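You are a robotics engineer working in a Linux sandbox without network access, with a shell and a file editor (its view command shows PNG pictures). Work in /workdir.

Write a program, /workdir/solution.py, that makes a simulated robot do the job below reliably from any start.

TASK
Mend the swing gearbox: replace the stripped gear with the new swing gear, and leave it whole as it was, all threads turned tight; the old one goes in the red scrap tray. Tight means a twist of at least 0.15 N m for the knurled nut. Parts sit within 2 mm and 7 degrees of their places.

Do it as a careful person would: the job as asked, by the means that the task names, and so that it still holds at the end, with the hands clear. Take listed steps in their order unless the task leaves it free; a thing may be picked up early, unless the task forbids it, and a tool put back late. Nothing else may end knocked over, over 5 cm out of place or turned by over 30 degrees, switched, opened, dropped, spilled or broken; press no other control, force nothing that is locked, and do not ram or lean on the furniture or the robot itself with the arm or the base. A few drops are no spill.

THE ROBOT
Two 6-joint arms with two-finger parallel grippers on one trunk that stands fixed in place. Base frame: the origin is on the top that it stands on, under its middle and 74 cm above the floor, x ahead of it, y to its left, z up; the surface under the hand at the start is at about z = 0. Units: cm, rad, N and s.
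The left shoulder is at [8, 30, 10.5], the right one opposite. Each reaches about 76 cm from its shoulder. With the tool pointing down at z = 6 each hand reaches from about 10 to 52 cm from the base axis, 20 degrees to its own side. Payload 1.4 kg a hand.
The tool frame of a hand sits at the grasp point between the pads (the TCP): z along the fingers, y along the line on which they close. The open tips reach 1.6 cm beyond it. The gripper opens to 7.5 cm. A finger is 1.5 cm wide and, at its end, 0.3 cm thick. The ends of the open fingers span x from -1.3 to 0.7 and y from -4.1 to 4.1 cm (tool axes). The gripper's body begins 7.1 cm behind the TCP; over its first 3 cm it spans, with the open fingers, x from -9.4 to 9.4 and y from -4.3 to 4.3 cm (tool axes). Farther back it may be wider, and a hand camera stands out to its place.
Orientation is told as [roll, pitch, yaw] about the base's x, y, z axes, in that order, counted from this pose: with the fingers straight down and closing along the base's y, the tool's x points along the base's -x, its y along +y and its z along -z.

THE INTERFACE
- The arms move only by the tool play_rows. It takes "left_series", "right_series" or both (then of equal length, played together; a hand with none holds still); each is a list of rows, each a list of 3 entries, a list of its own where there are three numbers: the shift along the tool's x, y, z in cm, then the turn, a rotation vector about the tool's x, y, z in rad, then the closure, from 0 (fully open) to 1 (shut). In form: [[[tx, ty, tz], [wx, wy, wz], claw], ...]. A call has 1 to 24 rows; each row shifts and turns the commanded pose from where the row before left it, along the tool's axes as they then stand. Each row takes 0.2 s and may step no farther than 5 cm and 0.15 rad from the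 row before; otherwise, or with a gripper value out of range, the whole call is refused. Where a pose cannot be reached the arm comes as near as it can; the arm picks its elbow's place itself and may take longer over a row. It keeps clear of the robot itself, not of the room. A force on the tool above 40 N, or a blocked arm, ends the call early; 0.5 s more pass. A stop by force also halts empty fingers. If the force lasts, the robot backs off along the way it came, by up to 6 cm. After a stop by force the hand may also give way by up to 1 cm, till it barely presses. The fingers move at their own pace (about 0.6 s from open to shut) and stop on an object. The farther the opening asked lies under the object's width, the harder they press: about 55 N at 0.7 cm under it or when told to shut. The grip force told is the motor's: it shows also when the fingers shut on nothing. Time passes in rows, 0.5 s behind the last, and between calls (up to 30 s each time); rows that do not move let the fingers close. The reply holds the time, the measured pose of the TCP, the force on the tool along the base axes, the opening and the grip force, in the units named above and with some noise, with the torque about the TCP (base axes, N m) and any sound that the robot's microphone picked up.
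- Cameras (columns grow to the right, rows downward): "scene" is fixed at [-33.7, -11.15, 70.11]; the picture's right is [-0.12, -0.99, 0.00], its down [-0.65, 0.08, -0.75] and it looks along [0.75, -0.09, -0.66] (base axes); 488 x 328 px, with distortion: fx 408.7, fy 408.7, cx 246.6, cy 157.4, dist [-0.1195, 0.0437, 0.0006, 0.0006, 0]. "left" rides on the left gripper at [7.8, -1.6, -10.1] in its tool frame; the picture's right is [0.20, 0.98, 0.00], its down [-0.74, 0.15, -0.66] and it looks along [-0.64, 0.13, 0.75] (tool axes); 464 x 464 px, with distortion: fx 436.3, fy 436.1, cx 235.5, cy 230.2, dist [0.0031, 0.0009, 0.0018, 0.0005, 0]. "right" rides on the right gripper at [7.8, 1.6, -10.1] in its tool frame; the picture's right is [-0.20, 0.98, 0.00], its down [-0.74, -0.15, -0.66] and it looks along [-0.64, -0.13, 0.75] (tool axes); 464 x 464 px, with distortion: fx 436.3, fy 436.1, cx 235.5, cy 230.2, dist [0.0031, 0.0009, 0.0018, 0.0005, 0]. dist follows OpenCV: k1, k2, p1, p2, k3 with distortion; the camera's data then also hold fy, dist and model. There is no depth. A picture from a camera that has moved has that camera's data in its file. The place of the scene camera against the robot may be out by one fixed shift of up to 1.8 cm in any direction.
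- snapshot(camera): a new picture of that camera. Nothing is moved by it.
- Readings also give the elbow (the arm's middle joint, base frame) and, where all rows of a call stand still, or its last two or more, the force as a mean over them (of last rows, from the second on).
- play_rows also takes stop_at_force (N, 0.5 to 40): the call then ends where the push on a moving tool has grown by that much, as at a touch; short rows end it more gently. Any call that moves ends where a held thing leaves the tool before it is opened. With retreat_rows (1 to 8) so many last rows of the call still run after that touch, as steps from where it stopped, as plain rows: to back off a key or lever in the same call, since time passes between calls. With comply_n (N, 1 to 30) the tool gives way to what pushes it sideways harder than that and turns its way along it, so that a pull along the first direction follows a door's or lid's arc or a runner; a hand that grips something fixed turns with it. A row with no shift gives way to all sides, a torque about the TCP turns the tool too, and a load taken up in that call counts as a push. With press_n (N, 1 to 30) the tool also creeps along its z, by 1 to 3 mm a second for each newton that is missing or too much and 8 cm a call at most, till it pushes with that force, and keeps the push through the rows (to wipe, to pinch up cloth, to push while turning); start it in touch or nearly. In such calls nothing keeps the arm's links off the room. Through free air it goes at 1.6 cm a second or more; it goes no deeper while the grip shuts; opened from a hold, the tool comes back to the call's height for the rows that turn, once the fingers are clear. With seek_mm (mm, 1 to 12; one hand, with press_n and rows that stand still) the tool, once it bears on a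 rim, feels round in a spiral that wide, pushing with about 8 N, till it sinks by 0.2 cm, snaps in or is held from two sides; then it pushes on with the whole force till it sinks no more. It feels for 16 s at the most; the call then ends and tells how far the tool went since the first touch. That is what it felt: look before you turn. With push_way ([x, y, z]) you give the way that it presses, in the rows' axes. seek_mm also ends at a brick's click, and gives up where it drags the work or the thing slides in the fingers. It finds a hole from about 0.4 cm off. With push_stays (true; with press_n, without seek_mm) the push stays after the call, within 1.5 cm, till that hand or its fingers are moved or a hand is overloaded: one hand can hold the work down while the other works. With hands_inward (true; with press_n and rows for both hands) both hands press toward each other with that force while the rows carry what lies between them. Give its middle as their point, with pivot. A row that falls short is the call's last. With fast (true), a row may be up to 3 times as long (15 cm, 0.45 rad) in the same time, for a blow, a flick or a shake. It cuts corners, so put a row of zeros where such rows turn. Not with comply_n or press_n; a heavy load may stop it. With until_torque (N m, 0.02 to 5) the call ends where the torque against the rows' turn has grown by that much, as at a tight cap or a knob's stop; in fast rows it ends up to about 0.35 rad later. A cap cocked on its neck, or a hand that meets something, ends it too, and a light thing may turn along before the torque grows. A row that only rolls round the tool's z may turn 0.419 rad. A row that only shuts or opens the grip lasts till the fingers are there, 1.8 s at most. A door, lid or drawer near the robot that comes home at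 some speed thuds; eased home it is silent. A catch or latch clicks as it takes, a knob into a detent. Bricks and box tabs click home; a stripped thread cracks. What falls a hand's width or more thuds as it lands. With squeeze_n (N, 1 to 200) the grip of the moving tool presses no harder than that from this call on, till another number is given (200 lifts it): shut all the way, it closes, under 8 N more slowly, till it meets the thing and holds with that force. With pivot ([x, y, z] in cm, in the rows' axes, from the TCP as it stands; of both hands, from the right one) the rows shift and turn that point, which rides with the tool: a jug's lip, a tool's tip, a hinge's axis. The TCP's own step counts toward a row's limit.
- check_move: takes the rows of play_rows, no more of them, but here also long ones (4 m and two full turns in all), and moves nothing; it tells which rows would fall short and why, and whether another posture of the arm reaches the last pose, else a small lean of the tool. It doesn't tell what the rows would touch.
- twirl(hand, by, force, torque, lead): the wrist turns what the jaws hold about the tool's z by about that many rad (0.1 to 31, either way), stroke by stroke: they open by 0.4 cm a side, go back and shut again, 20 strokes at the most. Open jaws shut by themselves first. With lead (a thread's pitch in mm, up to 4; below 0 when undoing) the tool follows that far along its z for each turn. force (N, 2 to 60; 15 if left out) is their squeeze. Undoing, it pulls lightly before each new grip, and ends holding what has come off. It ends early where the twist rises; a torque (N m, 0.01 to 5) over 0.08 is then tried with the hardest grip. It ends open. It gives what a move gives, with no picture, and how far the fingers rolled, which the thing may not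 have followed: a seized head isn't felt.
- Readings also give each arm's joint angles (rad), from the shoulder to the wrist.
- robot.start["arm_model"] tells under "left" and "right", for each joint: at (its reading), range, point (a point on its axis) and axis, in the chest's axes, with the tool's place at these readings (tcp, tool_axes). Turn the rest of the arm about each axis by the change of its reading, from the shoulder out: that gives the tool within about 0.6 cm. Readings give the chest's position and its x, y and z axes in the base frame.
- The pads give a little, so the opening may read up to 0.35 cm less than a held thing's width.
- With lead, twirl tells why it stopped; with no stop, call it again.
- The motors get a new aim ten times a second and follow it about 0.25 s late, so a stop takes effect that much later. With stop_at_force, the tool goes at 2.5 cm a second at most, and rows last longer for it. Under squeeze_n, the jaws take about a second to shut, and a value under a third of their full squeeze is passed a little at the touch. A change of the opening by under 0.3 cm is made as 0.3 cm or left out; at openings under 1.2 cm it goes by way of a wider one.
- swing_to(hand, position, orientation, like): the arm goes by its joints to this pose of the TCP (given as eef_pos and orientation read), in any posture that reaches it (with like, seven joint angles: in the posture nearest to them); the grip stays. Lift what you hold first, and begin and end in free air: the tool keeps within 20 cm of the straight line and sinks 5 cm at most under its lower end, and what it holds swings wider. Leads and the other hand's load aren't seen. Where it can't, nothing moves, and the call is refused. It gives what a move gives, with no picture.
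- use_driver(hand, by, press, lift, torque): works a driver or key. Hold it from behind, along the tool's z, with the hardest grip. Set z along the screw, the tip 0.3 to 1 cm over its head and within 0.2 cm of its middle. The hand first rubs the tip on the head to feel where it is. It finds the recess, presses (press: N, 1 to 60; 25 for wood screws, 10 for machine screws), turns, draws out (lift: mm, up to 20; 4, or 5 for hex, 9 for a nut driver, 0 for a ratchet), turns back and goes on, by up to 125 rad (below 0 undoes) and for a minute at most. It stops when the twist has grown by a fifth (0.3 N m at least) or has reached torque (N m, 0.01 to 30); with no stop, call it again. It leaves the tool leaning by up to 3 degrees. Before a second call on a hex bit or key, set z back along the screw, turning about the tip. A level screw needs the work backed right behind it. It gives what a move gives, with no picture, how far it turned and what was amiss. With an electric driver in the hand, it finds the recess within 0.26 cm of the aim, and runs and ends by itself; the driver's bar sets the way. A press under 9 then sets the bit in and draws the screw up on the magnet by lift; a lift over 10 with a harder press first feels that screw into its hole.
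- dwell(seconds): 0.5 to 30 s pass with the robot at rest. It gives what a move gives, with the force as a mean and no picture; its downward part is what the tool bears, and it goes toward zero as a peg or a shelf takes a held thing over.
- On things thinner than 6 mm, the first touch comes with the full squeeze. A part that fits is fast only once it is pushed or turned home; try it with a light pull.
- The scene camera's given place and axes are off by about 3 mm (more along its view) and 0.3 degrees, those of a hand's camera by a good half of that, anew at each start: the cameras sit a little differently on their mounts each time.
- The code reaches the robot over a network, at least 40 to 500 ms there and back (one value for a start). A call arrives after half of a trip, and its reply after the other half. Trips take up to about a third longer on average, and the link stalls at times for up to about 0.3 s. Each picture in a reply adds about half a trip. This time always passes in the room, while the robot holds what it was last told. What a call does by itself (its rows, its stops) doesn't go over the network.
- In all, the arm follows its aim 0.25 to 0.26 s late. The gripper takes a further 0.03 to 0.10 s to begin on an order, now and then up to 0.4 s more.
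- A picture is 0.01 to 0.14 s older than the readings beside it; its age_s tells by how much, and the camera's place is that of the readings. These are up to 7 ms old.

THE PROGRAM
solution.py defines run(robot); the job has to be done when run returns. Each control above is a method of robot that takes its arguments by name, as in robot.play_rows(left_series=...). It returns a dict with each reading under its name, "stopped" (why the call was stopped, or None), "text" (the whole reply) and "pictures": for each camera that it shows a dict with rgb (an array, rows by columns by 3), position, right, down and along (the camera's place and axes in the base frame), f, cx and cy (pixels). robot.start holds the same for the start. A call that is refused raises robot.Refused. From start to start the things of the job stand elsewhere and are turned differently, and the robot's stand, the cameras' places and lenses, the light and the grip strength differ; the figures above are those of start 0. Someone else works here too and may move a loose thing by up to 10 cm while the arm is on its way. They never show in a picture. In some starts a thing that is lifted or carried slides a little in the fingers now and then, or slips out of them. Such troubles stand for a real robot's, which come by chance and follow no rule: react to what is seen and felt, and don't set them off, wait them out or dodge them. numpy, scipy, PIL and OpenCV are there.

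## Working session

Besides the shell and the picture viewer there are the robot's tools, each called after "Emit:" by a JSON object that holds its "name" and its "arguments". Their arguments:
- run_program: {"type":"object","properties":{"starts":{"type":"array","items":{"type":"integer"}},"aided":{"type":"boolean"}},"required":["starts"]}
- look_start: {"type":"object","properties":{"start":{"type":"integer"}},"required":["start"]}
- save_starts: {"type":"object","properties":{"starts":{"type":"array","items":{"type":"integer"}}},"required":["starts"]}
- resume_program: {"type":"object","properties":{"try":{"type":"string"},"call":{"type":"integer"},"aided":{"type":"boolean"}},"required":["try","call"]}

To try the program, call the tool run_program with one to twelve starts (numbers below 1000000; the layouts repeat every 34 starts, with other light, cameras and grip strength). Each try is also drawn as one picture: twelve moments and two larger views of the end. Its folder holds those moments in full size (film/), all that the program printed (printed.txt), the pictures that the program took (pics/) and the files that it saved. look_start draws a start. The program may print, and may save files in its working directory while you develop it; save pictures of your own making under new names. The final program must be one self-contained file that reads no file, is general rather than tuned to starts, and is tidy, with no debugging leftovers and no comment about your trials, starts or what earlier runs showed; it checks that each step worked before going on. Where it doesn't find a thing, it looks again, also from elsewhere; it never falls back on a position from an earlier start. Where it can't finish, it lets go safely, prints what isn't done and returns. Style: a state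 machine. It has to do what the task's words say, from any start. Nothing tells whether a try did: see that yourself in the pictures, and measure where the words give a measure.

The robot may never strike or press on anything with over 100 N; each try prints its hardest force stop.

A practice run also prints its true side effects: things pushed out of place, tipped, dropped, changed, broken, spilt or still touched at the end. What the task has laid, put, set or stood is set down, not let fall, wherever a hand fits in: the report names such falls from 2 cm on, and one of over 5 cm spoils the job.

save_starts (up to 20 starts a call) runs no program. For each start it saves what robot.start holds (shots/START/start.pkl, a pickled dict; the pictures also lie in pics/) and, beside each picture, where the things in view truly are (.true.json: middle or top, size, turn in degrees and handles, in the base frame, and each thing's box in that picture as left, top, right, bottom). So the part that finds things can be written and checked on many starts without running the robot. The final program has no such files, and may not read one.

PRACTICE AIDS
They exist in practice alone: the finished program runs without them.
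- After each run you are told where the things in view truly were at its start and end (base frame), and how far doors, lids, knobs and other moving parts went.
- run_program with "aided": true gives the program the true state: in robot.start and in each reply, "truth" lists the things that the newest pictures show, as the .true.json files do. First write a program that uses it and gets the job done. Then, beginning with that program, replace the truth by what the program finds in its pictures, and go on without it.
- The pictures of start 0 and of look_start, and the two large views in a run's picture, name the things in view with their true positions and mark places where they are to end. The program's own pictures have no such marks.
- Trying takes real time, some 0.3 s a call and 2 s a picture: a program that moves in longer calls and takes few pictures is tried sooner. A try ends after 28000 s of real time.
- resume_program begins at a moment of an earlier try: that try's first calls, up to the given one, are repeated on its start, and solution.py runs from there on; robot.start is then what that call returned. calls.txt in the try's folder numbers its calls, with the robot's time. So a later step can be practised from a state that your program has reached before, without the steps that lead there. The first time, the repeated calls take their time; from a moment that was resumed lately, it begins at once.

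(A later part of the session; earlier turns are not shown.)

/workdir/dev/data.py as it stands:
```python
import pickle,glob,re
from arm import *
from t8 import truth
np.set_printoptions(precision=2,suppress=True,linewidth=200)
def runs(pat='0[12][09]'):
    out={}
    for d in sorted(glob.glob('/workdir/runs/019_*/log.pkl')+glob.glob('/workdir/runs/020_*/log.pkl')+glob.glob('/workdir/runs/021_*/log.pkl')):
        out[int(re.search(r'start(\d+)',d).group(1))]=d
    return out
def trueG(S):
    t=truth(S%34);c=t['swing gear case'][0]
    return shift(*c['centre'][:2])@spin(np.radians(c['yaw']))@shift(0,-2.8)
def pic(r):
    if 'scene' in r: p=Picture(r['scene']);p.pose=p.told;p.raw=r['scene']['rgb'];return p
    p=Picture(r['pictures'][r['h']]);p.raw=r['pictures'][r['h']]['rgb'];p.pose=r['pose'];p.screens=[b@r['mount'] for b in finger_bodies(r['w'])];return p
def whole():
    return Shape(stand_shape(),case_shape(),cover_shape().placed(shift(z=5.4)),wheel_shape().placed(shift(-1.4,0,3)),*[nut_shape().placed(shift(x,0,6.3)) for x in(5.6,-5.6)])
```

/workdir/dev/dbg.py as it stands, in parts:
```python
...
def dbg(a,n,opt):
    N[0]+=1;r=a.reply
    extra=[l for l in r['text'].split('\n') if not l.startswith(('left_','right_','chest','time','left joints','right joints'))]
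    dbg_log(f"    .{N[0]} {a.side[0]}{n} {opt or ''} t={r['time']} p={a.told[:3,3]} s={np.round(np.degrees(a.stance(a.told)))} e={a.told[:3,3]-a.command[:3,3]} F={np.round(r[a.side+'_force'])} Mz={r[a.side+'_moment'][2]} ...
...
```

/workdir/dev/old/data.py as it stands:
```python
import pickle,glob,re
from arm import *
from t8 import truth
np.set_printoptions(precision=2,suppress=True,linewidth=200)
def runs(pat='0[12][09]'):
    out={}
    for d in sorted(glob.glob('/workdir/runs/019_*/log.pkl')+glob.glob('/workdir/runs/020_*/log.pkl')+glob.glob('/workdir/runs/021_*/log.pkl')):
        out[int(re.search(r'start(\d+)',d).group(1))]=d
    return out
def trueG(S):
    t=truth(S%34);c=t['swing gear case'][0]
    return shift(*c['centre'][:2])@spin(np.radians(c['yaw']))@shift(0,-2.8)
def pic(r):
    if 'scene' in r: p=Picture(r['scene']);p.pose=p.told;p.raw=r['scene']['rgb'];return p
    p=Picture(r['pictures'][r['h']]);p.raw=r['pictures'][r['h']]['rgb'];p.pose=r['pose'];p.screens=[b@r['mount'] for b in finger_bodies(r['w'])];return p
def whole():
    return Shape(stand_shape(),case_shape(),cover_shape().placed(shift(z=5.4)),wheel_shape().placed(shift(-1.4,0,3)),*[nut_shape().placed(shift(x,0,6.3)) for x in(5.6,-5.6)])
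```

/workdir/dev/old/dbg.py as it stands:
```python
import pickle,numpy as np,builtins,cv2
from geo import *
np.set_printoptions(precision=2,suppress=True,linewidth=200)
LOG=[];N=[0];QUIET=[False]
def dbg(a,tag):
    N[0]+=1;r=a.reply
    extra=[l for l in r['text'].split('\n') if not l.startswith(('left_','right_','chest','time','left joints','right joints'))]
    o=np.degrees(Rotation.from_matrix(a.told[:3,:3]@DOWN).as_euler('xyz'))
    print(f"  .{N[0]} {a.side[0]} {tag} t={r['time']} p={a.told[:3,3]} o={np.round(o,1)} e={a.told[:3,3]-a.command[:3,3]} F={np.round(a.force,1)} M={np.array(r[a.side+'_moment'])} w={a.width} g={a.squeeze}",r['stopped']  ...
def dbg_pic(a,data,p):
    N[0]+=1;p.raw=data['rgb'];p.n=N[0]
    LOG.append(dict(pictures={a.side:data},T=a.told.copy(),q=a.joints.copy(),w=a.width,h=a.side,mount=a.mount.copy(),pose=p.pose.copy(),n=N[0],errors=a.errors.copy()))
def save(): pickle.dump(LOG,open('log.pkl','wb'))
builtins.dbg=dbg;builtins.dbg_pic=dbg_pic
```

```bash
                    seen, share = picture.fit(Shape(shape, slot_shape()), seen, expected, doubt, (3, 2, 2))
        dbg_note(picture, box=share)
        if share < GOOD and search:
            seen, share = self.find_box(picture)
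        if share >= GOOD:
            self.adopt_box(picture, seen)
        return share >= GOOD

    def view_box(self, rolls=(0.0,)):
        """Looks at the whole gearbox from above; where it is gone, from all round the arm's foot."""
        for roll in rolls:
            view = self.arm.viewpoint(apply(self.box, (0, 2.8, 3)), self.carry_height() + 2, roll, -0.1)
            if view is not None:
                self.arm.travel(view, self.carry_height())
                if not self.sight_box(self.look(), True) and not any(
                        self.sight_box(picture, True) for picture in self.sweep(np.concatenate(BEARINGS))):
                    raise Trouble("the gearbox is not to be seen")

    # The parts

    def sight_held(self, picture, part):
        """Finds how the part lies in the fingers; it may have slid."""
        tool = inv(self.arm.mount)
        seen, share = part.fit(picture, tool, self.grip, [0.12, 0.08, 0.12, 0.01, 0.015, 0.02], 3)
        if share < max(0.65, self.grip_share - 0.1):
            slid, slid_share = part.fit(picture, tool, self.grip, [0.4, 0.1, 0.5, 0.03, 0.2, 0.05], 24)
            if slid_share > share + 0.06:
                self.grip = self.arm.mount @ slid
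                seen, share = part.fit(picture, tool, self.grip, [0.12, 0.08, 0.12, 0.01, 0.03, 0.02], 3)
                self.grip_share = share
        dbg_part(self, picture, part, seen, share, self.arm.mount @ seen)
        self.grip_share = max(self.grip_share, share)
        if share < 0.35:
            raise Trouble(f"the {part.name} is not seen in the hand")
        part.pose = self.arm.mount @ seen
        picture.screens += part.shape.placed(seen).bodies

    def sight_seated(self, picture, part, play):
        """Measures how high a part sits on its pin or stud, within this play."""
        shape = Shape(part.shape)
        expected = inv(picture.pose) @ self.where(part)
        screens = picture.screens
        picture.screens = screens + self.box_shape(part).placed(inv(picture.pose) @ self.box).bodies[:-1 if 0 else None]
        if part.threaded:
            picture.screens = screens
        seen, share = part.fit(picture, expected, np.eye(4), [0.03, 0.03, play, 0.006, 0.006, 0.02], 3 if play < 0.4 else 10)
        picture.screens = screens
        found = inv(self.box) @ picture.pose @ seen
        dbg_part(self, picture, part, seen, share, found)
        if share >= 0.45:
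            part.pose = shift(z=found[2, 3] - part.pose[2, 3]) @ part.pose
        return share >= 0.45

    def sight_loose(self, picture, part, around=0.0):
        """Refits a part that stands on the table; with around, searches that far from where it was."""
        poses, best = [part.pose], (None, 0.0)
        for searching in (False, True):
            if searching and around and best[1] < GOOD:
                step = 0.4 if part.fin else 0.25
                places = grid(part.pose[:3, 3], around, step)
                places = places[picture.shows(places + part.top / 2 * UP)]
                turns = [spin(turn) for turn in np.arange(48) * np.pi / 24] if part.fin else [frame(axes=part.pose[:3, :3])]
                poses = picture.scan(part.outline(), places, turns, step, 5) if len(places) else []
            elif searching:
                break
            for pose in poses:
                doubt = [0.3, 0.3, 0.3, 0.012, 0.012, 0.05 if part.fin else 0.02]
                seen, share = part.fit(picture, inv(picture.pose) @ pose, np.eye(4), doubt, 6)
                share *= min(1.0, len(picture.in_view(part.outline(), seen)[0]) / 45)
                if not self.taken(picture.pose @ seen, part):
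                    best = max(best, (seen, share), key=lambda result: result[1])
        dbg_part(self, picture, part, best[0], best[1], None if best[0] is None else picture.pose @ best[0])
        if best[1] >= GOOD:
            found = picture.pose @ best[0]
            part.pose = shift(*found[:3, 3]) @ spin(heading(found))
        return best[1] >= GOOD

    def taken(self, pose, part):
        """Whether another part is known to be at this pose."""
        return any(norm(gap(self.where(other), pose)[:3]) < 1.2 for other in self.parts
                   if other is not part and other.pose is not None)

    def view_loose(self, part):
        """Looks for a loose part where it was, then all round that place."""
        middle = part.pose[:3, 3]
        around = [np.zeros(3)] + [apply(spin(self.arm.chain.bearing(middle) + turn), (8, 0, 0))
                                  for turn in np.arange(6) * np.pi / 3 + np.pi]
        for offset in around:
            view = self.arm.viewpoint(middle + offset, self.carry_height())
            if view is not None:
                self.arm.travel(view, self.carry_height())
                picture = self.look()
                self.sight_box(picture, False)
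                if self.sight_loose(picture, part, 16):
                    return
        raise Trouble(f"the {part.name} is not to be seen")

    # The table

    def note_trays(self, picture):
        plan = Plan().draw(picture, 1.0)
        for colour, least in self.tray_merits.items():
            place, merit = plan.tray(colour)
            if merit > least and min(arm.chain.range(place) for arm in self.arms) < 64:
                self.trays[colour], self.tray_merits[colour] = place, merit
                dbg_log('tray', colour, place, '%.2f' % merit)

    def view_tray(self, colour):
        """Brings a tray under the hand's camera and returns its middle."""
        for _ in range(5):
            place = self.trays[colour]
            self.tray_merits[colour] = 0.25
            self.arm.travel(self.arm.viewpoint(place, self.carry_height(), 0, -0.18), self.carry_height())
            self.note_trays(self.look())
            if self.tray_merits[colour] == 0.25:
                for picture in self.sweep(np.concatenate(BEARINGS)):
                    self.note_trays(picture)
            elif norm(self.trays[colour] - place) < 3.5:
                return self.trays[colour]
        raise Trouble("a tray is not to be seen")

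    def spots(self, part):
        """Poses on bare table, clear of all else, where the part can stand; the handiest first."""
        cells = Plan.CELLS
        ranges = np.linalg.norm(cells[:, :2] - self.arm.chain.foot, axis=1)
        keep = (ranges > 18) & (ranges < 40) & (self.plan.distances([OTHER], 5).ravel() > 9)
        cells, costs = cells[keep], (np.linalg.norm(cells - self.box[:3, 3], axis=1) + 0.4 * abs(ranges - 25))[keep]
        for cell in cells[np.argsort(costs)]:
            for roll in (0.0, 0.6, -0.6, 1.2, -1.2):
                turn = self.arm.chain.bearing(cell) + roll - heading(inv(part.pose) @ frame(axes=DOWN))
                if self.bare(shift(*cell) @ spin(turn), part):
                    yield shift(*cell) @ spin(turn)

    def bare(self, pose, part):
        """Whether the table is bare under and around the part at this pose."""
        discs = apply(pose, np.outer(part.discs, (1, 0, 0)))
        if (self.plan.at(self.plan.bare, discs) < part.radius + 2).any():
            return False
        beside = np.maximum(abs(apply(inv(self.box), discs)[:, :2] - (0, 2.8)) - (8.5, 7.5), 0)
        others = [(apply(other.pose, (x, 0, 0)), other.radius) for other in self.parts for x in other.discs
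                  if other.at == LOOSE and other.pose is not None]
        return (np.linalg.norm(beside, axis=1).min() > part.radius + 3
                and all(np.linalg.norm(discs - place, axis=1).min() > part.radius + radius + 4 for place, radius in others))

    # Looking

    def carry_height(self):
        """The TCP's height at which the hand and what it holds pass over the gearbox."""
        return 10.0 + (self.held.hang if self.held else 2.0)

    def look(self):
        """A picture from the working hand. It keeps the held part and the table's plan up to date."""
        picture = self.arm.look()
        if self.held:
            self.sight_held(picture, self.held)
        if self.arm.errors.any():
            self.plan.draw(picture, 0.0, [planes @ picture.pose for planes in self.bodies()])
        return picture

    def sweep(self, bearings):
        for bearing in bearings:
            self.arm.travel(self.arm.lookout(bearing), self.carry_height())
            yield self.look()
EOF
python3 - <<'EOF'
s=open('vis.py').read()
s=s.replace('''        self.colours = np.full(self.X.shape, UNSEEN)
''','''        self.colours = np.full(self.X.shape, UNSEEN)
        self.bare = np.zeros(self.X.shape)   # how far the bare wood reaches round each cell
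''').replace('''        self.colours = np.where(seen == UNSEEN, self.colours, seen)
''','''        self.colours = np.where(seen == UNSEEN, self.colours, seen)
        self.bare = self.distances([UNSEEN, RED, BLUE, OTHER], 3)
''')
open('vis.py','w').write(s)
EOF
cat > job.py <<'EOF'
from bench import *

# ---------------------------------------------------------------- the job


class Job(Bench):
    """A state machine. Each state is a method that returns the next state."""

    def __init__(self, robot):
        super().__init__(robot)
        first, second = self.nuts
        self.steps = [(first, LOOSE), (second, LOOSE), (self.cover, LOOSE), (self.wheel, LOOSE),
                      (self.old_gear, SCRAP), (self.new_gear, SEAT), (self.wheel, SEAT), (self.cover, SEAT),
                      (second, SEAT), (first, SEAT)]
        self.failures = 0

    @property
    def part(self):
        return self.steps[0][0]

    def run(self, state=None):
        state = state or self.survey
        while state:
            dbg_state(self, state)
            try:
                state = state()
            except (Trouble, self.robot.Refused) as trouble:
                print(f"{state.__name__}: {trouble}")
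                dbg_log('TROUBLE', trouble)
                self.failures += 1
                state = None if state == self.give_up else self.recover if self.failures < 8 else self.give_up

    # Helpers

    def sight(self, part):
        """Looks, and finds again what the hand is about to take or to fill."""
        picture = self.look()
        found = self.sight_box(picture, part.at != LOOSE)
        if part.at == LOOSE:
            found = self.sight_loose(picture, part)
        elif part.at == SEAT and part.threaded and found:
            found = self.sight_seated(picture, part, 0.25)
        if not found:
            raise Trouble(f"the {part.name if part.at != HAND else 'gearbox'} is not where it was")

    def line_up(self, part, goal, within):
        """Brings the hand to a pose that follows what the camera shows."""
        for _ in range(4):
            self.arm.settle(goal(), 0.7 * within)
            before = goal()
            self.sight(part)
            if norm(goal()[:3, 3] - before[:3, 3]) > 1.0:
                raise Trouble("the work has moved")
            miss = self.arm.pose[:3, 3] - goal()[:3, 3]
            dbg_log('line_up', miss, np.degrees(gap(self.arm.pose, goal())[3:]))
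            if norm(miss * (1, 1, 0.5)) < within:
                return

    def best(self, choices, width, part, rise):
        """Of (cost, tool poses, choice), the cheapest choice whose poses have room and lie in reach."""
        bodies_free = []
        for cost, tools, choice in sorted(choices, key=lambda entry: entry[0]):
            if len(bodies_free) < 6 and all(self.arm.reaches(tool) and self.arm.reaches(shift(z=rise) @ tool) for tool in tools):
                room = min(self.room(tool, width, part) for tool in tools)
                if room > 0.05:
                    bodies_free.append((cost - 2 * min(room, 0.5), choice))
        return min(bodies_free, key=lambda entry: entry[0])[1] if bodies_free else None

    def awkward(self, tool, at_box):
        """What a tool pose costs: for its roll, and at the gearbox for facing away from it."""
        toward = apply(self.box, (-1, 2, 0))[:2] - tool[:2, 3]
        return 0.5 * self.arm.stance(tool)[0] ** 2 + at_box * 0.1 * float(tool[:2, 0] @ toward)

    def stroke_ends(self, nut):
        """The least and the greatest roll at which the hand can hold the nut on its stud."""
        place = apply(self.box, nut.seat[:3, 3] + (nut.hang + 0.4) * UP)
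        rolls = np.arange(-2.1, 2.11, 0.05)
        free = "".join("x" if all(self.arm.reaches(self.arm.facing(place + z * UP, roll)) for z in (-0.4, 0.5))
                       else " " for roll in rolls)
        longest = max(free.split(), key=len, default="")
        if len(longest) < 20:
            raise Trouble(f"the {nut.name} is out of reach")
        return rolls[free.index(longest) + 1], rolls[free.index(longest) + len(longest) - 2]

    def on_nut(self, nut, roll):
        return self.arm.facing(self.where(nut)[:3, 3] + nut.hang * UP, roll)

    def roll_to(self, nut, roll, step, lead=0.0, **options):
        """Rolls the hand about the nut's stud."""
        angle = roll - self.arm.stance(self.arm.true(self.arm.command))[0]
        return self.arm.turn(self.where(nut)[:3, 3], angle, step, lead * angle / (2 * np.pi), **options)

    def regrip(self, nut, roll):
        """Lets the nut go, swings the hand back round it and measures how high it now is."""
        self.arm.open(nut.opening)
        self.roll_to(nut, roll, 0.36)
        self.sight(nut)
        self.arm.settle(self.on_nut(nut, roll), 0.08, 4)

    def squeeze(self, part, force):
        self.arm.shut(force)
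        if not 0.5 * part.width < self.arm.width < part.width + 0.35:
            raise Trouble(f"the fingers have not closed on the {part.name}")

    def let_go(self, part, at):
        """Opens the fingers and draws them up clear of the part."""
        pose = self.where(part)
        part.at, part.pose = at, shift(*pose[:3, 3]) @ spin(heading(pose))
        if at == SEAT:
            part.pose = shift(z=(inv(self.box) @ pose)[2, 3] - part.seat[2, 3]) @ part.seat
        self.arm.open(part.opening)
        self.arm.rise(part.top + 2.4 - part.hang)

    # States

    def survey(self):
        """Draws both hands in and looks round for the gearbox and the trays."""
        def study(picture):
            self.note_trays(picture)
            if self.box_share < 0.7:
                seen, share = self.find_box(picture)
                if share > self.box_share:
                    self.box, self.box_share = picture.pose @ seen, share
            return self.box is not None and len(self.trays) == 2

        for arm in self.arms:
            arm.travel(arm.lookout(-0.2))
        found = study(Picture(self.robot.snapshot(camera="scene")["pictures"]["scene"]))
        for bearings in BEARINGS:
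            for self.arm in self.arms:
                if not found:
                    found = any(study(picture) for picture in self.sweep(bearings))
                    self.arm.travel(self.arm.lookout(-0.2))
        if not found:
            raise Trouble("the gearbox or a tray is not to be seen")
        self.box = shift(*self.box[:2, 3]) @ spin(heading(self.box))
        self.arm = min(self.arms, key=lambda arm: max(arm.chain.range(self.box[:3, 3]) + 22,
                                                      *map(arm.chain.range, self.trays.values())))
        return self.calibrate

    def calibrate(self):
        """Learns the working arm's errors on the gearbox, then maps the table with it."""
        self.view_box((0.0, 0.9, -0.9))
        inward = self.arm.chain.bearing(self.box[:3, 3]) * (-1 if self.arm.side == "left" else 1)
        for picture in self.sweep(np.clip(inward + np.radians([60, 40, 20, 0, -20, -40, -60]), -0.6, 1.5)):
            self.sight_box(picture, False)
            self.note_trays(picture)
        dbg_plan(self)
        return self.approach

    def next_step(self):
        self.steps.pop(0)
        self.failures = 0
        return self.approach if self.steps else self.inspect

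    def approach(self):
        """Finds the step's part."""
        part = self.part
        if part.at == LOOSE:
            self.arm.open(FULL_OPEN)
            if part.pose is None:
                part.pose = shift(*self.view_tray(BLUE) + 0.4 * UP)
            self.view_loose(part)
        return self.grasp

    def grasp(self):
        """Brings the open fingers round the part, by sight."""
        part = self.part
        lift = max(part.gates) - part.seat[2, 3]
        if part.threaded and part.at == SEAT:
            roll = self.stroke_ends(part)[self.steps[0][1] == SEAT]
            hold = inv(self.where(part)) @ self.on_nut(part, roll)
        else:
            choices = []
            for hold, cost in part.holds():
                tools = [self.where(part) @ hold] + [self.box @ part.seat @ hold] * (part.keyed and part.at == LOOSE)
                choices.append((cost + sum(self.awkward(tool, part.at == SEAT) for tool in tools), tools, hold))
            hold = self.best(choices, part.opening, part, max(lift, 2.5))
            if hold is None:
                raise Trouble(f"the {part.name} is out of reach")

        def goal(height):
            return shift(z=height) @ self.where(part) @ hold

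        hover = part.top + 2.3 - part.hang
        self.arm.open(part.opening)
        height = self.carry_height() if part.at == SEAT else goal(hover)[2, 3] + 2
        self.arm.travel(self.arm.above(goal(0), height), self.carry_height())
        self.sight(part)
        self.arm.travel(goal(hover))
        self.line_up(part, lambda: goal(hover), 0.15)
        if self.arm.lower(goal(0.1), 0.6):
            raise Trouble(f"the fingers have met the {part.name}")
        self.line_up(part, lambda: goal(0), 0.09)
        if part.threaded and part.at == SEAT:
            return self.screw if self.steps[0][1] == SEAT else self.unscrew
        self.squeeze(part, part.squeeze)
        return self.lift

    def unscrew(self):
        """Turns the nut back, stroke by stroke, till it follows a light pull."""
        nut = self.part
        low, high = self.stroke_ends(nut)
        for stroke in range(int(75 / (high - low))):
            fast = nut.pose[2, 3] > nut.seat[2, 3] + 0.06
            self.squeeze(nut, nut.squeeze if fast else 60)
            self.roll_to(nut, high, 0.28 if fast else 0.13, PITCH)
            if nut.pose[2, 3] > nut.rest - 0.15 or stroke * (high - low) > 36:
                self.arm.sync()
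                rise = self.arm.rise(0.6)
                dbg_log('pull %.2f' % rise)
                if rise > 0.25:
                    nut.pose = shift(z=rise) @ nut.pose
                    return self.lift
                self.arm.rise(-0.6)
            self.regrip(nut, low)
        raise Trouble(f"the {nut.name} does not come off")

    def lift(self):
        """Draws the part straight up and sees how it lies in the hand."""
        part = self.part
        start = self.where(part)
        way = max(part.gates) - part.pose[2, 3] + 0.2 if part.at == SEAT else 2.0
        self.grip, self.grip_share = inv(self.arm.pose) @ start, 0.0
        part.at, part.pose = HAND, self.grip
        self.arm.sync()
        if self.arm.rise(way, 0.5) < way - 0.8:
            raise Trouble(f"the {part.name} does not come free")
        self.look()
        return {LOOSE: self.put_aside, SCRAP: self.scrap, SEAT: self.insert}[self.steps[0][1]]

    def put_aside(self):
        """Stands the part on bare table."""
        part = self.part
        for spot in self.spots(part):
            tool = spot @ inv(part.pose)
            if self.arm.reaches(tool) and self.arm.reaches(shift(z=4) @ tool) and self.room(tool, part.opening, part) > 0.45:
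                break
        else:
            raise Trouble(f"there is no room for the {part.name}")
        dbg_log('spot', spot[:3, 3], np.degrees(self.arm.stance(tool)))
        self.arm.travel(shift(z=3.5) @ tool, self.carry_height())
        self.sight_box(self.look(), False)
        if not self.bare(spot, part):
            raise Trouble(f"the place for the {part.name} is no longer bare")
        self.arm.settle(shift(z=1.0) @ spot @ inv(part.pose), 0.15)
        if not self.arm.lower(shift(z=-1.0) @ spot @ inv(part.pose)):
            raise Trouble(f"the {part.name} has not met the table")
        self.let_go(part, LOOSE)
        if not self.sight_loose(self.look(), part, 4):
            raise Trouble(f"the {part.name} does not stand where it was put")
        return self.next_step if self.steps[0][1] == LOOSE else self.approach

    def scrap(self):
        """Sets the stripped gear down in the red tray."""
        part = self.part
        middle = self.view_tray(RED)
        inward = apply(spin(self.arm.chain.bearing(middle)), (-1, 0, 0))
        place = middle + inward * np.clip(self.arm.chain.range(middle) - 50, 0, 1.5)
        tool = self.arm.reachable(place + (part.hang + 4.4) * UP)
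        self.arm.travel(tool, self.carry_height())
        picture = self.look()
        seen = picture.colours(grid(middle + 0.4 * UP, 3.5, 0.5))
        if (seen == WOOD).sum() > 0.1 * (seen == RED).sum() or not (seen == RED).any():
            raise Trouble("the red tray is not under the hand")
        self.arm.move(shift(z=-2.2) @ tool)
        if not self.arm.lower(shift(z=-5.5) @ tool):
            raise Trouble("the stripped gear has not met the tray's floor")
        self.let_go(part, SCRAP)
        self.arm.open(FULL_OPEN)
        seen = self.look().colours(grid(part.pose[:3, 3] * (1, 1, 0) + UP, 4.0, 0.5))
        dbg_log('scrap', np.bincount(seen, minlength=5))
        if (seen == RED).sum() < 30 or np.isin(seen, (WOOD, OTHER)).sum() < 20:
            part.at = LOOSE
            raise Trouble("the stripped gear is not seen in the red tray")
        return self.next_step

    def insert(self):
        """Lines the part up over its pin or stud and feels it down."""
        part = self.part
        choices = []
        for turn in [0.0] if part.keyed else np.arange(24) * np.pi / 12:
            tool = self.box @ part.seat @ spin(turn) @ inv(part.pose)
            ahead = part.threaded * (self.arm.stance(tool)[0] < 0.2)
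            choices.append((self.awkward(tool, True) + 5 * ahead, [tool], turn))
        turn = self.best(choices, part.opening, part, max(part.gates) - part.seat[2, 3])
        if turn is None:
            self.failures += 1
            return self.put_aside

        def goal(height):
            return self.box @ shift(z=height - part.seat[2, 3]) @ part.seat @ spin(turn) @ inv(part.pose)

        def proud():
            return (inv(self.box) @ self.where(part))[2, 3] - part.rest

        self.arm.travel(self.arm.above(goal(part.gates[0]), self.carry_height()), self.carry_height())
        self.sight(part)
        self.arm.travel(goal(part.gates[0] + 0.4))
        for gate in part.gates:
            if gate != part.gates[0] and self.arm.lower(goal(gate)):
                break
            self.line_up(part, lambda: goal(gate), 0.05)
        for radius in (0.15, 0.25, 0.35, 0.45, None):
            self.arm.lower(goal(part.rest - 0.6))
            dbg_log('proud %.2f' % proud(), (inv(self.box) @ self.where(part))[:3, 3])
            if proud() < 0.2:
                break
            if radius is None:
                raise Trouble(f"the {part.name} does not go in")
            self.arm.wiggle(self.where(part)[:3, 3], radius)
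        if part.threaded:
            part.at, part.pose = SEAT, shift(z=part.rest - part.seat[2, 3]) @ part.seat
            self.roll_to(part, self.stroke_ends(part)[0], 0.13)
            self.regrip(part, self.stroke_ends(part)[1])
            return self.screw
        self.let_go(part, SEAT)
        return self.check_seat

    def check_seat(self):
        """Sees that the part lies right down in its place."""
        part = self.part
        part.pose = shift(z=0.06) @ part.seat
        self.view_box()
        picture = self.look()
        if not (self.sight_box(picture, True) and self.sight_seated(picture, part, 0.6)):
            raise Trouble(f"the {part.name} is not seen in its place")
        if part.pose[2, 3] > part.seat[2, 3] + 0.18:
            raise Trouble(f"the {part.name} stands proud")
        part.pose = part.seat
        return self.next_step

    def screw(self):
        """Runs the nut down its stud with a light grip."""
        nut = self.part
        low, high = self.stroke_ends(nut)
        for _ in range(int(60 / (high - low))):
            if nut.pose[2, 3] < nut.seat[2, 3] + 0.06:
                return self.tighten
            self.squeeze(nut, 20)
            self.roll_to(nut, low, 0.28, PITCH)
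            self.regrip(nut, high)
        raise Trouble(f"the {nut.name} does not run down")

    def tighten(self):
        """Turns the nut with a hard grip till the twist stops the hand, twice running."""
        nut = self.part
        low, high = self.stroke_ends(nut)
        stops = 0
        for torque in (0.25, 0.25, 0.25, 0.25, 0.22, 0.22, 0.18, 0.18):
            self.squeeze(nut, 55)
            stopped = self.roll_to(nut, low, 0.08, PITCH, until_torque=torque)
            turned = high - self.arm.stance(self.arm.pose)[0]
            dbg_log('tighten', torque, stopped, 'turned %.2f' % turned, self.arm.reply['text'].split(chr(10))[0])
            stops = stops + 1 if stopped and "torque" in stopped and (not stops or turned < 1.0) else 0
            if stops == 2:
                self.arm.open(nut.opening)
                self.arm.rise(2.0)
                return self.next_step
            self.regrip(nut, high)
        raise Trouble(f"the {nut.name} does not come tight")

    def inspect(self):
        """Looks the mended gearbox over and draws the hand clear."""
        self.arm.open(FULL_OPEN)
        self.view_box()
        picture = self.look()
        self.sight_box(picture, True)
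        for part in self.nuts + [self.cover]:
            if not self.sight_seated(picture, part, 0.3) or part.pose[2, 3] > part.seat[2, 3] + 0.2:
                print(f"The {part.name} does not look right down in its place.")
        self.arm.travel(self.arm.lookout(0), self.carry_height())
        print("The gearbox is mended.")
        return None

    def recover(self):
        """Gets the hand clear after a step has failed, and takes that step up again."""
        if self.box is None or self.arm is None or len(self.trays) < 2:
            return self.survey
        if not self.arm.errors.any():
            return self.calibrate
        return self.give_up

    def give_up(self):
        for part, goal in self.steps:
            print(f"Not done: the {part.name} {goal}.")
        return None


def run(robot):
    Job(robot).run()
EOF
cat > dbg.py <<'EOF'
import pickle,numpy as np,builtins,cv2,os
from geo import *
np.set_printoptions(precision=2,suppress=True,linewidth=220)
LOG=[];N=[0];F=[None];JOB=[None];STATES=[]
def dbg_log(*a):
    if F[0] is None: F[0]=open('log.txt','w')
    print(*a,file=F[0],flush=True)
def dbg(a,n,opt):
    N[0]+=1;r=a.reply
    extra=[l for l in r['text'].split('\n') if not l.startswith(('left_','right_','chest','time','left joints','right joints'))]
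    dbg_log(f"    .{N[0]} {a.side[0]}{n} {opt or ''} t={r['time']} p={a.told[:3,3]} s={np.round(np.degrees(a.stance(a.told)))} e={a.told[:3,3]-a.command[:3,3]} F={np.round(r[a.side+'_force'])} Mz={r[a.side+'_moment'][2]} w={a.width} g={r[a.side+'_grasp_force']}",r['stopped'] or '',*extra)
def dbg_pic(a,data,p):
    N[0]+=1;p.n=N[0];ok,png=cv2.imencode('.png',data['rgb'])
    p.rec=dict(data={k:v for k,v in data.items() if k!='rgb'},png=png,T=a.told.copy(),w=a.width,h=a.side,mount=a.mount.copy(),pose=p.pose.copy(),n=N[0],errors=a.errors.copy(),fits=[],state=STATES[-1][1] if STATES else '');LOG.append(p.rec)
def dbg_note(p,**k): p.__dict__.update(k)
def dbg_box(b,p,seen,change,moved):
    p.rec['fits'].append(('box',seen,[(q.name,q.at,q.pose) for q in b.parts]));p.rec['pose']=p.pose.copy()
    dbg_log(f"  #{p.n} box {getattr(p,'box',0):.2f} d={change[:3]} {np.degrees(change[3:]).round(1)} z={b.box[2,3]:.2f} tilt={np.degrees(tilt(b.box)):.1f}",'MOVED' if moved else '')
def dbg_part(b,p,part,seen,share,pose):
    if seen is not None: p.rec['fits'].append((part.name,seen,share))
    dbg_log(f"  #{p.n} {part.name} {part.at.split()[-1]} {share:.2f}",*([] if pose is None else [pose[:3,3],np.degrees(pose[:2,2]).round(1),'%.0f'%np.degrees(heading(pose))]))
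def dbg_state(j,state):
    JOB[0]=j;name=state.__name__+(' '+j.part.name if j.steps else '')
    dbg_log(f"== {name} (call {N[0]}, t={j.arm.reply['time'] if j.arm else 0})")
    snap=dict(parts=[(p.at,p.pose) for p in j.parts],steps=len(j.steps),side=j.arm and j.arm.side,arms=[{k:getattr(a,k) for k in('errors','spread','command','claw','mount','told_mount','mount_share','chain')} for a in j.arms],
              rest={k:v for k,v in j.__dict__.items() if k not in('robot','arms','arm','nuts','cover','wheel','old_gear','new_gear','parts','steps')})
    STATES.append((N[0],name,pickle.dumps(snap)))
def dbg_plan(j):
    pal=np.array([[0,0,0],[90,140,190],[0,0,255],[255,0,0],[200,200,200]],np.uint8);cv2.imwrite('plan.png',cv2.resize(pal[j.plan.colours][::-1,::-1],None,fx=4,fy=4,interpolation=0))
def save(): pickle.dump(LOG,open('log.pkl','wb'));pickle.dump(STATES,open('states.pkl','wb'))
for k,v in list(globals().items()):
    if k.startswith('dbg'): setattr(builtins,k,v)
EOF
cat > ../solution.py <<'EOF'
import sys;sys.path.insert(0,'/workdir/dev')
import dbg,job
def run(robot):
    snap=robot.snapshot
    try: job.run(robot)
    finally: dbg.save()
EOF
cat > t21.py <<'EOF'
from data import *
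import dbg,job,time,builtins
builtins.dbg_log=lambda *a:None
for S,f in runs().items():
    L=pickle.load(open(f,'rb'));st=[r for r in L if r['tag']=='scene'][0]['start'];G=trueG(S);t=truth(S%34)
    class R: start=st
    j=job.Job(R);out=f'{S}'
    for r in L:
        if r['tag']=='scene' or (r['tag']=='box'):
            p=pic(r);t0=time.time();T,s=j.find_box(p);out+=f" {r['tag']} {s:.2f} {norm((p.pose@T)[:2,3]-G[:2,3]):.1f} ({time.time()-t0:.1f}s)"
        if r['tag']=='blu':
            p=pic(r);g=j.new_gear;j.box=G;j.arm=j.arms[0];g.pose=shift(*Plan().draw(p,1.0).tray(BLUE)[0]+[0,0,0.4]);builtins.dbg_part=lambda b,p,part,seen,share,pose:print(out,'gear %.2f'%share,pose[:3,3]-t['new swing gear'][0]['centre']+[0,0,1.1]);j.sight_loose(p,g,16)
EOF
OMP_NUM_THREADS=1 python3 t21.py
```

```text
37 scene 0.85 0.9 (3.0s) box 0.91 1.0 (1.2s) gear 0.65 [-0.41 -0.51 -0.1 ]
41 scene 0.82 1.7 (2.7s) box 0.85 1.4 (1.1s) gear 0.66 [-1.15  1.17  0.16]
43 scene 0.83 1.7 (2.7s) box 0.83 1.0 (1.3s) gear 0.56 [-0.55  1.68 -0.  ]
35 scene 0.81 1.2 (3.3s) box 0.88 0.4 (1.7s) gear 0.92 [-0.01 -0.61 -0.13]
36 scene 0.34 26.2 (3.2s) box 0.92 1.2 (1.4s) gear 0.56 [-0.18  2.56 -0.01]
38 scene 0.70 1.2 (2.8s) box 0.91 1.6 (1.2s) gear 0.90 [ 0.35 -0.31 -0.01]
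39 scene 0.81 0.3 (3.5s) box 0.87 0.7 (1.2s) gear 0.87 [ 0.33 -0.37 -0.18]
40 scene 0.76 0.3 (2.8s) box 0.77 0.9 (1.3s) gear 0.82 [0.29 0.04 0.37]
42 scene 0.81 1.8 (2.7s) box 0.84 0.6 (1.2s) gear 0.84 [0.04 0.5  0.39]
44 scene 0.67 1.6 (3.1s) box 0.88 1.0 (1.3s) gear 0.49 [-2.06 -0.18 -0.08]
45 scene 0.42 0.6 (3.2s) box 0.83 1.3 (1.6s) gear 0.88 [0.25 0.12 0.22]
46 scene 0.85 1.7 (2.8s) box 0.89 1.8 (1.3s) gear 0.67 [-0.76  2.44  0.44]
47 scene 0.60 1.1 (3.1s) box 0.88 1.6 (1.2s) gear 0.87 [ 0.4  -1.83 -0.04]
48 scene 0.84 0.6 (3.2s) box 0.87 1.7 (1.5s) gear 0.68 [ 1.04 -0.02  0.08]
```

Emit:
{"name": "run_program", "arguments": {"starts": [68,71,77]}}

```text
start 68: the program ran to its end; ended at 99 s after 72 calls; force stops 0; side effects: none; picture: runs/021_start68/film.png
truly, at the start (base frame, cm): swing gear case middle [31.4, -14.9, 3.8], turned -57.0 degrees; new swing gear middle [17.6, 5.2, 1.5], turned -41.0 degrees; worm wheel middle [28.3, -15.3, 5.6], turned -57.0 degrees; gearbox cover middle [29.1, -16.5, 6.5], turned -57.0 degrees; knurled nut middle [26.0, -11.8, 7.0], turned -57.0 degrees; knurled nut middle [32.1, -21.2, 7.0], turned -57.0 degrees; scrap top [52.8, -29.3, 0.4], turned -10.0 degrees; red scrap tray middle [52.8, -29.3, 1.2], turned -10.0 degrees; gearbox leaflet middle [54.9, 7.3, 13.3], turned -39.0 degrees; blue spares tray middle [17.6, 5.2, 0.6], turned -41.0 degrees
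truly, at the end (base frame, cm): swing gear case middle [32.1, -15.4, 3.8], turned -51.0 degrees; new swing gear middle [17.6, 5.2, 1.5], turned -41.0 degrees; worm wheel middle [29.0, -16.1, 5.6], turned -51.0 degrees; gearbox cover middle [29.9, -17.2, 6.5], turned -50.0 degrees; knurled nut middle [26.3, -12.9, 7.0], turned -50.0 degrees; knurled nut middle [33.4, -21.5, 7.2], turned 106.0 degrees; scrap top [52.8, -29.3, 0.4], turned -10.0 degrees; red scrap tray middle [52.8, -29.3, 1.2], turned -10.0 degrees; blue spares tray middle [17.6, 5.2, 0.6], turned -41.0 degrees; gearbox leaflet middle [54.9, 7.3, 13.3], turned -39.0 degrees
unscrew: the fingers have not closed on the first nut
Not done: the first nut on the table.
Not done: the second nut on the table.
Not done: the cover on the table.
Not done: the worm wheel on the table.
Not done: the stripped gear in the scrap tray.
Not done: the new gear in its place.
Not done: the worm wheel in its place.
Not done: the cover in its place.
Not done: the second nut in its place.
Not done: the first nut in its place.

start 71: the program ran to its end; ended at 206 s after 130 calls; force stops 0; side effects: gb nut1 is still touched; picture: runs/021_start71/film.png
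truly, at the start (base frame, cm): swing gear case middle [39.3, 15.9, 3.8], turned -106.0 degrees; new swing gear middle [56.2, 39.3, 1.5], turned -118.0 degrees; worm wheel middle [37.0, 18.0, 5.6], turned -106.0 degrees; gearbox cover middle [36.6, 16.7, 6.5], turned -106.0 degrees; knurled nut middle [38.2, 22.0, 7.0], turned -106.0 degrees; knurled nut middle [35.1, 11.3, 7.0], turned -106.0 degrees; scrap top [19.7, 3.2, 0.4], turned -132.0 degrees; blue spares tray middle [56.2, 39.3, 0.6], turned -118.0 degrees; red scrap tray middle [19.7, 3.2, 1.2], turned -132.0 degrees; gearbox leaflet middle [56.5, -1.9, 13.3], turned -137.0 degrees
truly, at the end (base frame, cm): swing gear case middle [39.3, 15.9, 3.8], turned -106.0 degrees; new swing gear middle [56.2, 39.3, 1.5], turned -118.0 degrees; worm wheel middle [37.0, 18.0, 5.6], turned -106.0 degrees; gearbox cover middle [36.6, 16.7, 6.5], turned -106.0 degrees; knurled nut middle [38.2, 22.0, 7.0], turned -106.0 degrees; knurled nut middle [35.1, 11.3, 8.6], turned -83.0 degrees; scrap top [19.7, 3.2, 0.4], turned -132.0 degrees; red scrap tray middle [19.7, 3.2, 1.2], turned -132.0 degrees; gearbox leaflet middle [56.5, -1.9, 13.3], turned -137.0 degrees; blue spares tray middle [56.2, 39.3, 0.6], turned -118.0 degrees
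put_aside: there is no room for the first nut
Not done: the first nut on the table.
Not done: the second nut on the table.
Not done: the cover on the table.
Not done: the worm wheel on the table.
Not done: the stripped gear in the scrap tray.
Not done: the new gear in its place.
Not done: the worm wheel in its place.
Not done: the cover in its place.
Not done: the second nut in its place.
Not done: the first nut in its place.

start 77: the program ran to its end; ended at 486 s after 295 calls; force stops 0; side effects: gb wheel is still touched; picture: runs/021_start77/film.png
truly, at the start (base frame, cm): swing gear case middle [21.6, -6.1, 3.8], turned -68.0 degrees; new swing gear middle [12.5, 14.1, 1.5], turned -55.0 degrees; gearbox cover middle [19.0, -7.2, 6.5], turned -68.0 degrees; knurled nut middle [17.0, -2.0, 7.0], turned -68.0 degrees; scrap top [48.4, -19.0, 0.4], turned -67.0 degrees; red scrap tray middle [48.4, -19.0, 1.2], turned -67.0 degrees; gearbox leaflet middle [49.2, 18.1, 13.3], turned -53.0 degrees; blue spares tray middle [12.5, 14.1, 0.6], turned -55.0 degrees
truly, at the end (base frame, cm): swing gear case middle [21.6, -6.1, 3.8], turned -68.0 degrees; new swing gear middle [12.5, 14.1, 1.5], turned -55.0 degrees; worm wheel middle [3.3, -11.9, 6.1], turned 49.0 degrees; gearbox cover middle [31.5, -24.7, 1.1], turned -134.0 degrees; knurled nut middle [9.5, -7.1, 0.7], turned -4.0 degrees; stripped gear middle [19.6, -8.6, 4.1], turned -68.0 degrees; scrap top [48.4, -19.0, 0.4], turned -67.0 degrees; blue spares tray middle [12.5, 14.1, 0.6], turned -55.0 degrees; gearbox leaflet middle [49.2, 18.1, 13.3], turned -53.0 degrees
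put_aside: the right arm was stopped: out of reach
Not done: the worm wheel on the table.
Not done: the stripped gear in the scrap tray.
Not done: the new gear in its place.
Not done: the worm wheel in its place.
Not done: the cover in its place.
Not done: the second nut in its place.
Not done: the first nut in its place.
```

```bash
cd /workdir && cut -c1-210 runs/021_start68/log.txt | sed -n '1,200p' | grep -v '^    \.[0-9]* [lr][0-9]*  t=.*w=7.5' | head -90
```

```text
== survey first nut (call 0, t=0)
tray 2 [ 53. -29.   0.] 0.92
tray 3 [17.  6.  0.] 0.65
find_box 0.86 [ 27.98 -15.38   0.37]
== calibrate first nut (call 2, t=5.2)
find_box 0.90 [ 28.92 -16.97  -0.16]
  #4 box 0.36 d=[ 1.85 -0.08 -0.16] [-1.5  0.   0.8] z=0.00 tilt=0.0 MOVED
  #6 box 0.88 d=[ 0.15 -0.   -0.03] [ 0.1 -0.  -0.2] z=-0.01 tilt=0.0 
  #8 box 0.82 d=[-0.22 -0.06  0.06] [-0.2  0.1  0.2] z=0.04 tilt=0.2 
tray 3 [18.  5.  0.] 0.72
  #14 box 0.91 d=[ 0.22  0.18 -0.16] [ 0.  -0.1 -0.3] z=-0.00 tilt=0.1 
  #16 box 0.86 d=[ 0.   -0.12 -0.09] [ 0.  -0.1  0.1] z=-0.05 tilt=0.0 
tray 2 [ 53. -29.   0.] 0.93
== approach first nut (call 22, t=34.0)
== grasp first nut (call 22, t=34.0)
    .23 r1  t=35.8 p=[ 17.65 -36.87  15.49] s=[ 0.  5. -0.] e=[-0.07 -0.06  0.05] F=[ 0.  1. -0.] Mz=0.0 w=3.28 g=0.1 
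    .24 r19  t=40.2 p=[ 32.12 -21.41  11.71] s=[-118.   -1.    0.] e=[-0.13 -0.09 -0.1 ] F=[-0. -1.  0.] Mz=0.05 w=3.28 g=0.0 
  #25 box 0.85 d=[-0.28 -0.04  0.01] [-0.   0.2  0.3] z=-0.04 tilt=0.2 
  #25 first nut place 0.71 [ 5.6  -0.    6.26] [-0.  0.] -0
    .26 r2  t=41.3 p=[ 32.17 -21.14   9.87] s=[-118.   -1.    0.] e=[ 0.08 -0.02  0.16] F=[-0.  0. -0.] Mz=0.04 w=3.28 g=0.0 
    .27 r1  t=42.1 p=[ 32.12 -21.11   9.69] s=[-118.   -1.    0.] e=[ 0.1  -0.01  0.1 ] F=[-1. -1.  0.] Mz=0.04 w=3.28 g=0.0 
  #28 box 0.84 d=[-0.    0.02  0.  ] [-0.  0.  0.] z=-0.03 tilt=0.2 
  #28 first nut place 0.75 [ 5.6  -0.    6.27] [-0.  0.] 0
line_up [ 0.01  0.   -0.03] [ 0.26  0.1  -0.18]
    .29 r2  t=43.2 p=[ 32.06 -21.17   9.19] s=[-118.   -2.    0.] e=[ 0.05 -0.06  0.2 ] F=[-0. -0.  1.] Mz=0.03 w=3.28 g=0.1 
    .30 r2  t=44.2 p=[ 32.13 -21.23   8.63] s=[-118.   -1.    0.] e=[ 0.1  -0.16  0.24] F=[-2.  1.  0.] Mz=-0.04 w=3.28 g=0.0 
    .31 r2  t=45.1 p=[ 32.15 -21.18   8.13] s=[-118.   -2.    0.] e=[ 0.15 -0.18  0.15] F=[-0. -0.  1.] Mz=-0.01 w=3.28 g=0.1 
    .32 r1  t=45.9 p=[ 32.07 -21.1    8.08] s=[-118.   -2.    1.] e=[ 0.11 -0.15  0.06] F=[-3.  0. -0.] Mz=-0.05 w=3.28 g=0.1 
    .33 r1  t=46.6 p=[ 31.98 -21.02   8.09] s=[-118.   -2.    1.] e=[ 0.01 -0.06 -0.  ] F=[-1.  1.  1.] Mz=0.0 w=3.28 g=0.1 
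    .34 r1  t=47.4 p=[ 32.1  -21.14   8.06] s=[-118.   -2.    0.] e=[ 0.04 -0.1  -0.1 ] F=[0. 0. 0.] Mz=0.01 w=3.28 g=0.1 
    .35 r1  t=48.1 p=[ 32.14 -21.16   8.12] s=[-118.   -2.    0.] e=[ 0.09 -0.15 -0.13] F=[-1. -1. -1.] Mz=-0.04 w=3.28 g=0.0 
    .36 r1  t=48.9 p=[ 32.11 -21.16   8.12] s=[-118.   -2.    0.] e=[ 0.1  -0.18 -0.17] F=[-0.  0. -1.] Mz=-0.01 w=3.28 g=0.0 
    .37 r1  t=49.7 p=[ 32.13 -21.1    8.21] s=[-118.   -1.    0.] e=[ 0.13 -0.16 -0.13] F=[ 1.  0. -1.] Mz=-0.04 w=3.28 g=0.0 
  #38 box 0.85 d=[ 0.11 -0.01  0.01] [-0.   0.1 -0.2] z=-0.01 tilt=0.2 
  #38 first nut place 0.81 [ 5.6  -0.    6.28] [-0.  0.] -0
line_up [-0.01  0.13  0.02] [ 0.21 -0.07  0.4 ]
    .39 r1  t=50.7 p=[ 32.13 -21.18   8.28] s=[-117.   -2.    0.] e=[ 0.13 -0.14 -0.04] F=[-1.  1. -0.] Mz=-0.02 w=3.28 g=0.0 
    .40 r1  t=51.4 p=[ 32.16 -21.19   8.28] s=[-118.   -2.    0.] e=[ 0.15 -0.11  0.03] F=[0. 1. 0.] Mz=-0.03 w=3.28 g=0.1 
    .41 r1  t=52.2 p=[ 32.22 -21.26   8.25] s=[-118.   -2.    0.] e=[ 0.23 -0.15  0.08] F=[0. 1. 0.] Mz=0.01 w=3.28 g=0.0 
    .42 r1  t=52.9 p=[ 32.16 -21.25   8.18] s=[-118.   -2.    0.] e=[ 0.23 -0.17  0.05] F=[-1.  1.  1.] Mz=-0.03 w=3.28 g=0.1 
  #43 box 0.85 d=[ 0.01  0.   -0.01] [-0.1 -0.  -0.1] z=-0.02 tilt=0.2 
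  #43 first nut place 0.75 [ 5.6  -0.    6.28] [-0.  0.] -0
line_up [ 0.02 -0.02  0.  ] [ 0.13 -0.01 -0.03]
== unscrew first nut (call 43, t=52.9)
    .44 r1 {'squeeze_n': 60} t=54.2 p=[ 32.15 -21.2    8.18] s=[-118.   -2.    0.] e=[ 0.22 -0.12  0.05] F=[-0.  1.  1.] Mz=0.07 w=2.13 g=55.3 
    .45 r24 {'fast': False} t=59.6 p=[ 32.33 -21.43   8.38] s=[59. -2.  0.] e=[-0.11  0.16  0.11] F=[1. 1. 1.] Mz=-0.02 w=2.11 g=55.1 
    .46 r8 {'fast': False} t=61.7 p=[ 32.32 -21.41   8.3 ] s=[118.  -2.  -0.] e=[-0.16 -0.07  0.14] F=[ 0. -0.  1.] Mz=-0.07 w=2.11 g=54.8 
    .47 r1  t=62.7 p=[ 32.55 -21.31   8.28] s=[118.  -1.  -0.] e=[0.07 0.03 0.12] F=[0. 0. 1.] Mz=-0.02 w=3.3 g=0.0 
    .48 r12 {'fast': True} t=65.8 p=[ 31.97 -21.2    8.21] s=[-117.   -2.    1.] e=[ 0.11 -0.16 -0.06] F=[-0. -0. -2.] Mz=0.05 w=3.3 g=0.0 
  #49 box 0.86 d=[-0.13 -0.04  0.03] [-0.   0.   0.2] z=0.01 tilt=0.2 
  #49 first nut place 0.77 [ 5.6  -0.    6.32] [-0.  0.] -0
    .50 r1  t=66.8 p=[ 32.03 -21.2    8.2 ] s=[-118.   -2.    1.] e=[ 0.1  -0.21 -0.1 ] F=[ 0. -1. -0.] Mz=0.0 w=3.3 g=0.1 
    .51 r1  t=67.5 p=[ 32.   -21.16   8.21] s=[-118.   -2.    1.] e=[ 0.04 -0.19 -0.12] F=[ 0. -1. -1.] Mz=0.0 w=3.3 g=0.0 
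    .52 r1 {'squeeze_n': 60} t=68.5 p=[ 32.13 -21.05   8.27] s=[-118.   -1.    0.] e=[ 0.16  0.   -0.03] F=[ 2. -0.  1.] Mz=-0.01 w=2.17 g=54.8 
    .53 r24 {'fast': False} t=73.9 p=[ 32.22 -21.41   8.51] s=[59. -2. -0.] e=[-0.02  0.01  0.06] F=[ 1. -0. -0.] Mz=-0.02 w=2.17 g=54.7 
    .54 r8 {'fast': False} t=76.0 p=[ 32.35 -21.41   8.37] s=[117.  -2.  -1.] e=[ 0.07 -0.1   0.03] F=[-0.  0.  1.] Mz=-0.11 w=2.17 g=55.2 
    .55 r1  t=77.0 p=[ 32.35 -21.32   8.43] s=[117.  -2.  -1.] e=[ 0.07 -0.01  0.09] F=[-0.  0. -0.] Mz=-0.03 w=3.28 g=0.0 
    .56 r12 {'fast': True} t=80.2 p=[ 32.27 -21.03   8.45] s=[-117.   -1.    0.] e=[0.26 0.03 0.1 ] F=[-0.  0. -0.] Mz=0.03 w=3.28 g=0.0 
  #57 box 0.85 d=[-0.    0.06 -0.  ] [-0.  0.  0.] z=0.00 tilt=0.2 
  #57 first nut place 0.80 [ 5.6  -0.    6.38] [-0. -0.] -0
    .58 r1  t=81.1 p=[ 32.16 -21.08   8.43] s=[-117.   -2.    0.] e=[0.21 0.02 0.14] F=[ 0. -1. -0.] Mz=0.0 w=3.28 g=0.1 
    .59 r1  t=81.9 p=[ 32.16 -21.08   8.4 ] s=[-117.   -2.    0.] e=[0.17 0.01 0.14] F=[0. 1. 0.] Mz=0.02 w=3.28 g=0.1 
    .60 r1  t=82.6 p=[ 32.14 -21.13   8.37] s=[-118.   -2.    0.] e=[ 0.13 -0.03  0.14] F=[ 0. -0. -1.] Mz=0.02 w=3.28 g=0.0 
    .61 r1  t=83.4 p=[ 31.97 -21.09   8.19] s=[-118.   -2.    0.] e=[-0.14 -0.04 -0.1 ] F=[-1.  0. -0.] Mz=0.05 w=3.28 g=0.1 
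    .62 r1 {'squeeze_n': 25} t=84.7 p=[ 32.11 -21.03   8.16] s=[-118.   -1.    0.] e=[-0.    0.02 -0.13] F=[ 2.  1. -0.] Mz=0.01 w=2.15 g=20.3 
    .63 r15 {'fast': True} t=88.3 p=[ 32.33 -21.44   8.25] s=[118.  -2.  -1.] e=[ 0.08 -0.11 -0.08] F=[3. 1. 1.] Mz=-0.04 w=2.13 g=27.6 
    .64 r1  t=89.2 p=[ 32.29 -21.4    8.2 ] s=[118.  -2.  -1.] e=[ 0.04 -0.07 -0.13] F=[ 2. -0.  0.] Mz=-0.01 w=3.33 g=0.1 
    .65 r12 {'fast': True} t=92.2 p=[ 29.22 -20.14   8.55] s=[-120.   -6.    5.] e=[-2.91  0.87  0.2 ] F=[-2.  4.  4.] Mz=0.06 w=3.29 g=0.1 
  #66 box 0.82 d=[ 0.33  0.1  -0.06] [ 0.4 -0.4  0. ] z=-0.05 tilt=0.3 
  #66 first nut place 0.69 [ 5.59 -0.03  6.52] [-0.  -0.1] 0
    .67 r3  t=93.5 p=[ 29.36 -20.22   8.54] s=[-120.   -6.    5.] e=[-2.96  1.07  0.13] F=[-9.  5.  5.] Mz=-0.03 w=3.24 g=0.0 
    .68 r3  t=94.7 p=[ 29.44 -20.7    8.49] s=[-118.   -7.    4.] e=[-2.74  0.63  0.04] F=[-12.   7.   2.] Mz=0.08 w=3.22 g=0.1 
    .69 r3  t=95.9 p=[ 29.59 -20.77   8.46] s=[-118.   -6.    4.] e=[-2.6   0.66  0.06] F=[-18.   7.   4.] Mz=0.06 w=3.19 g=0.0 
    .70 r3  t=97.0 p=[ 30.65 -21.94   8.41] s=[-116.   -5.   -0.] e=[-1.58 -0.5   0.01] F=[-13.   4.  10.] Mz=0.22 w=3.19 g=0.1 
    .71 r1 {'squeeze_n': 25} t=98.8 p=[ 40.79 -24.13   9.95] s=[-115.   15.  -10.] e=[ 8.56 -2.69  1.55] F=[-1. -0. -0.] Mz=0.02 w=0.04 g=0.0 
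TROUBLE the fingers have not closed on the first nut
== recover first nut (call 71, t=98.8)
== give_up first nut (call 71, t=98.8)
```

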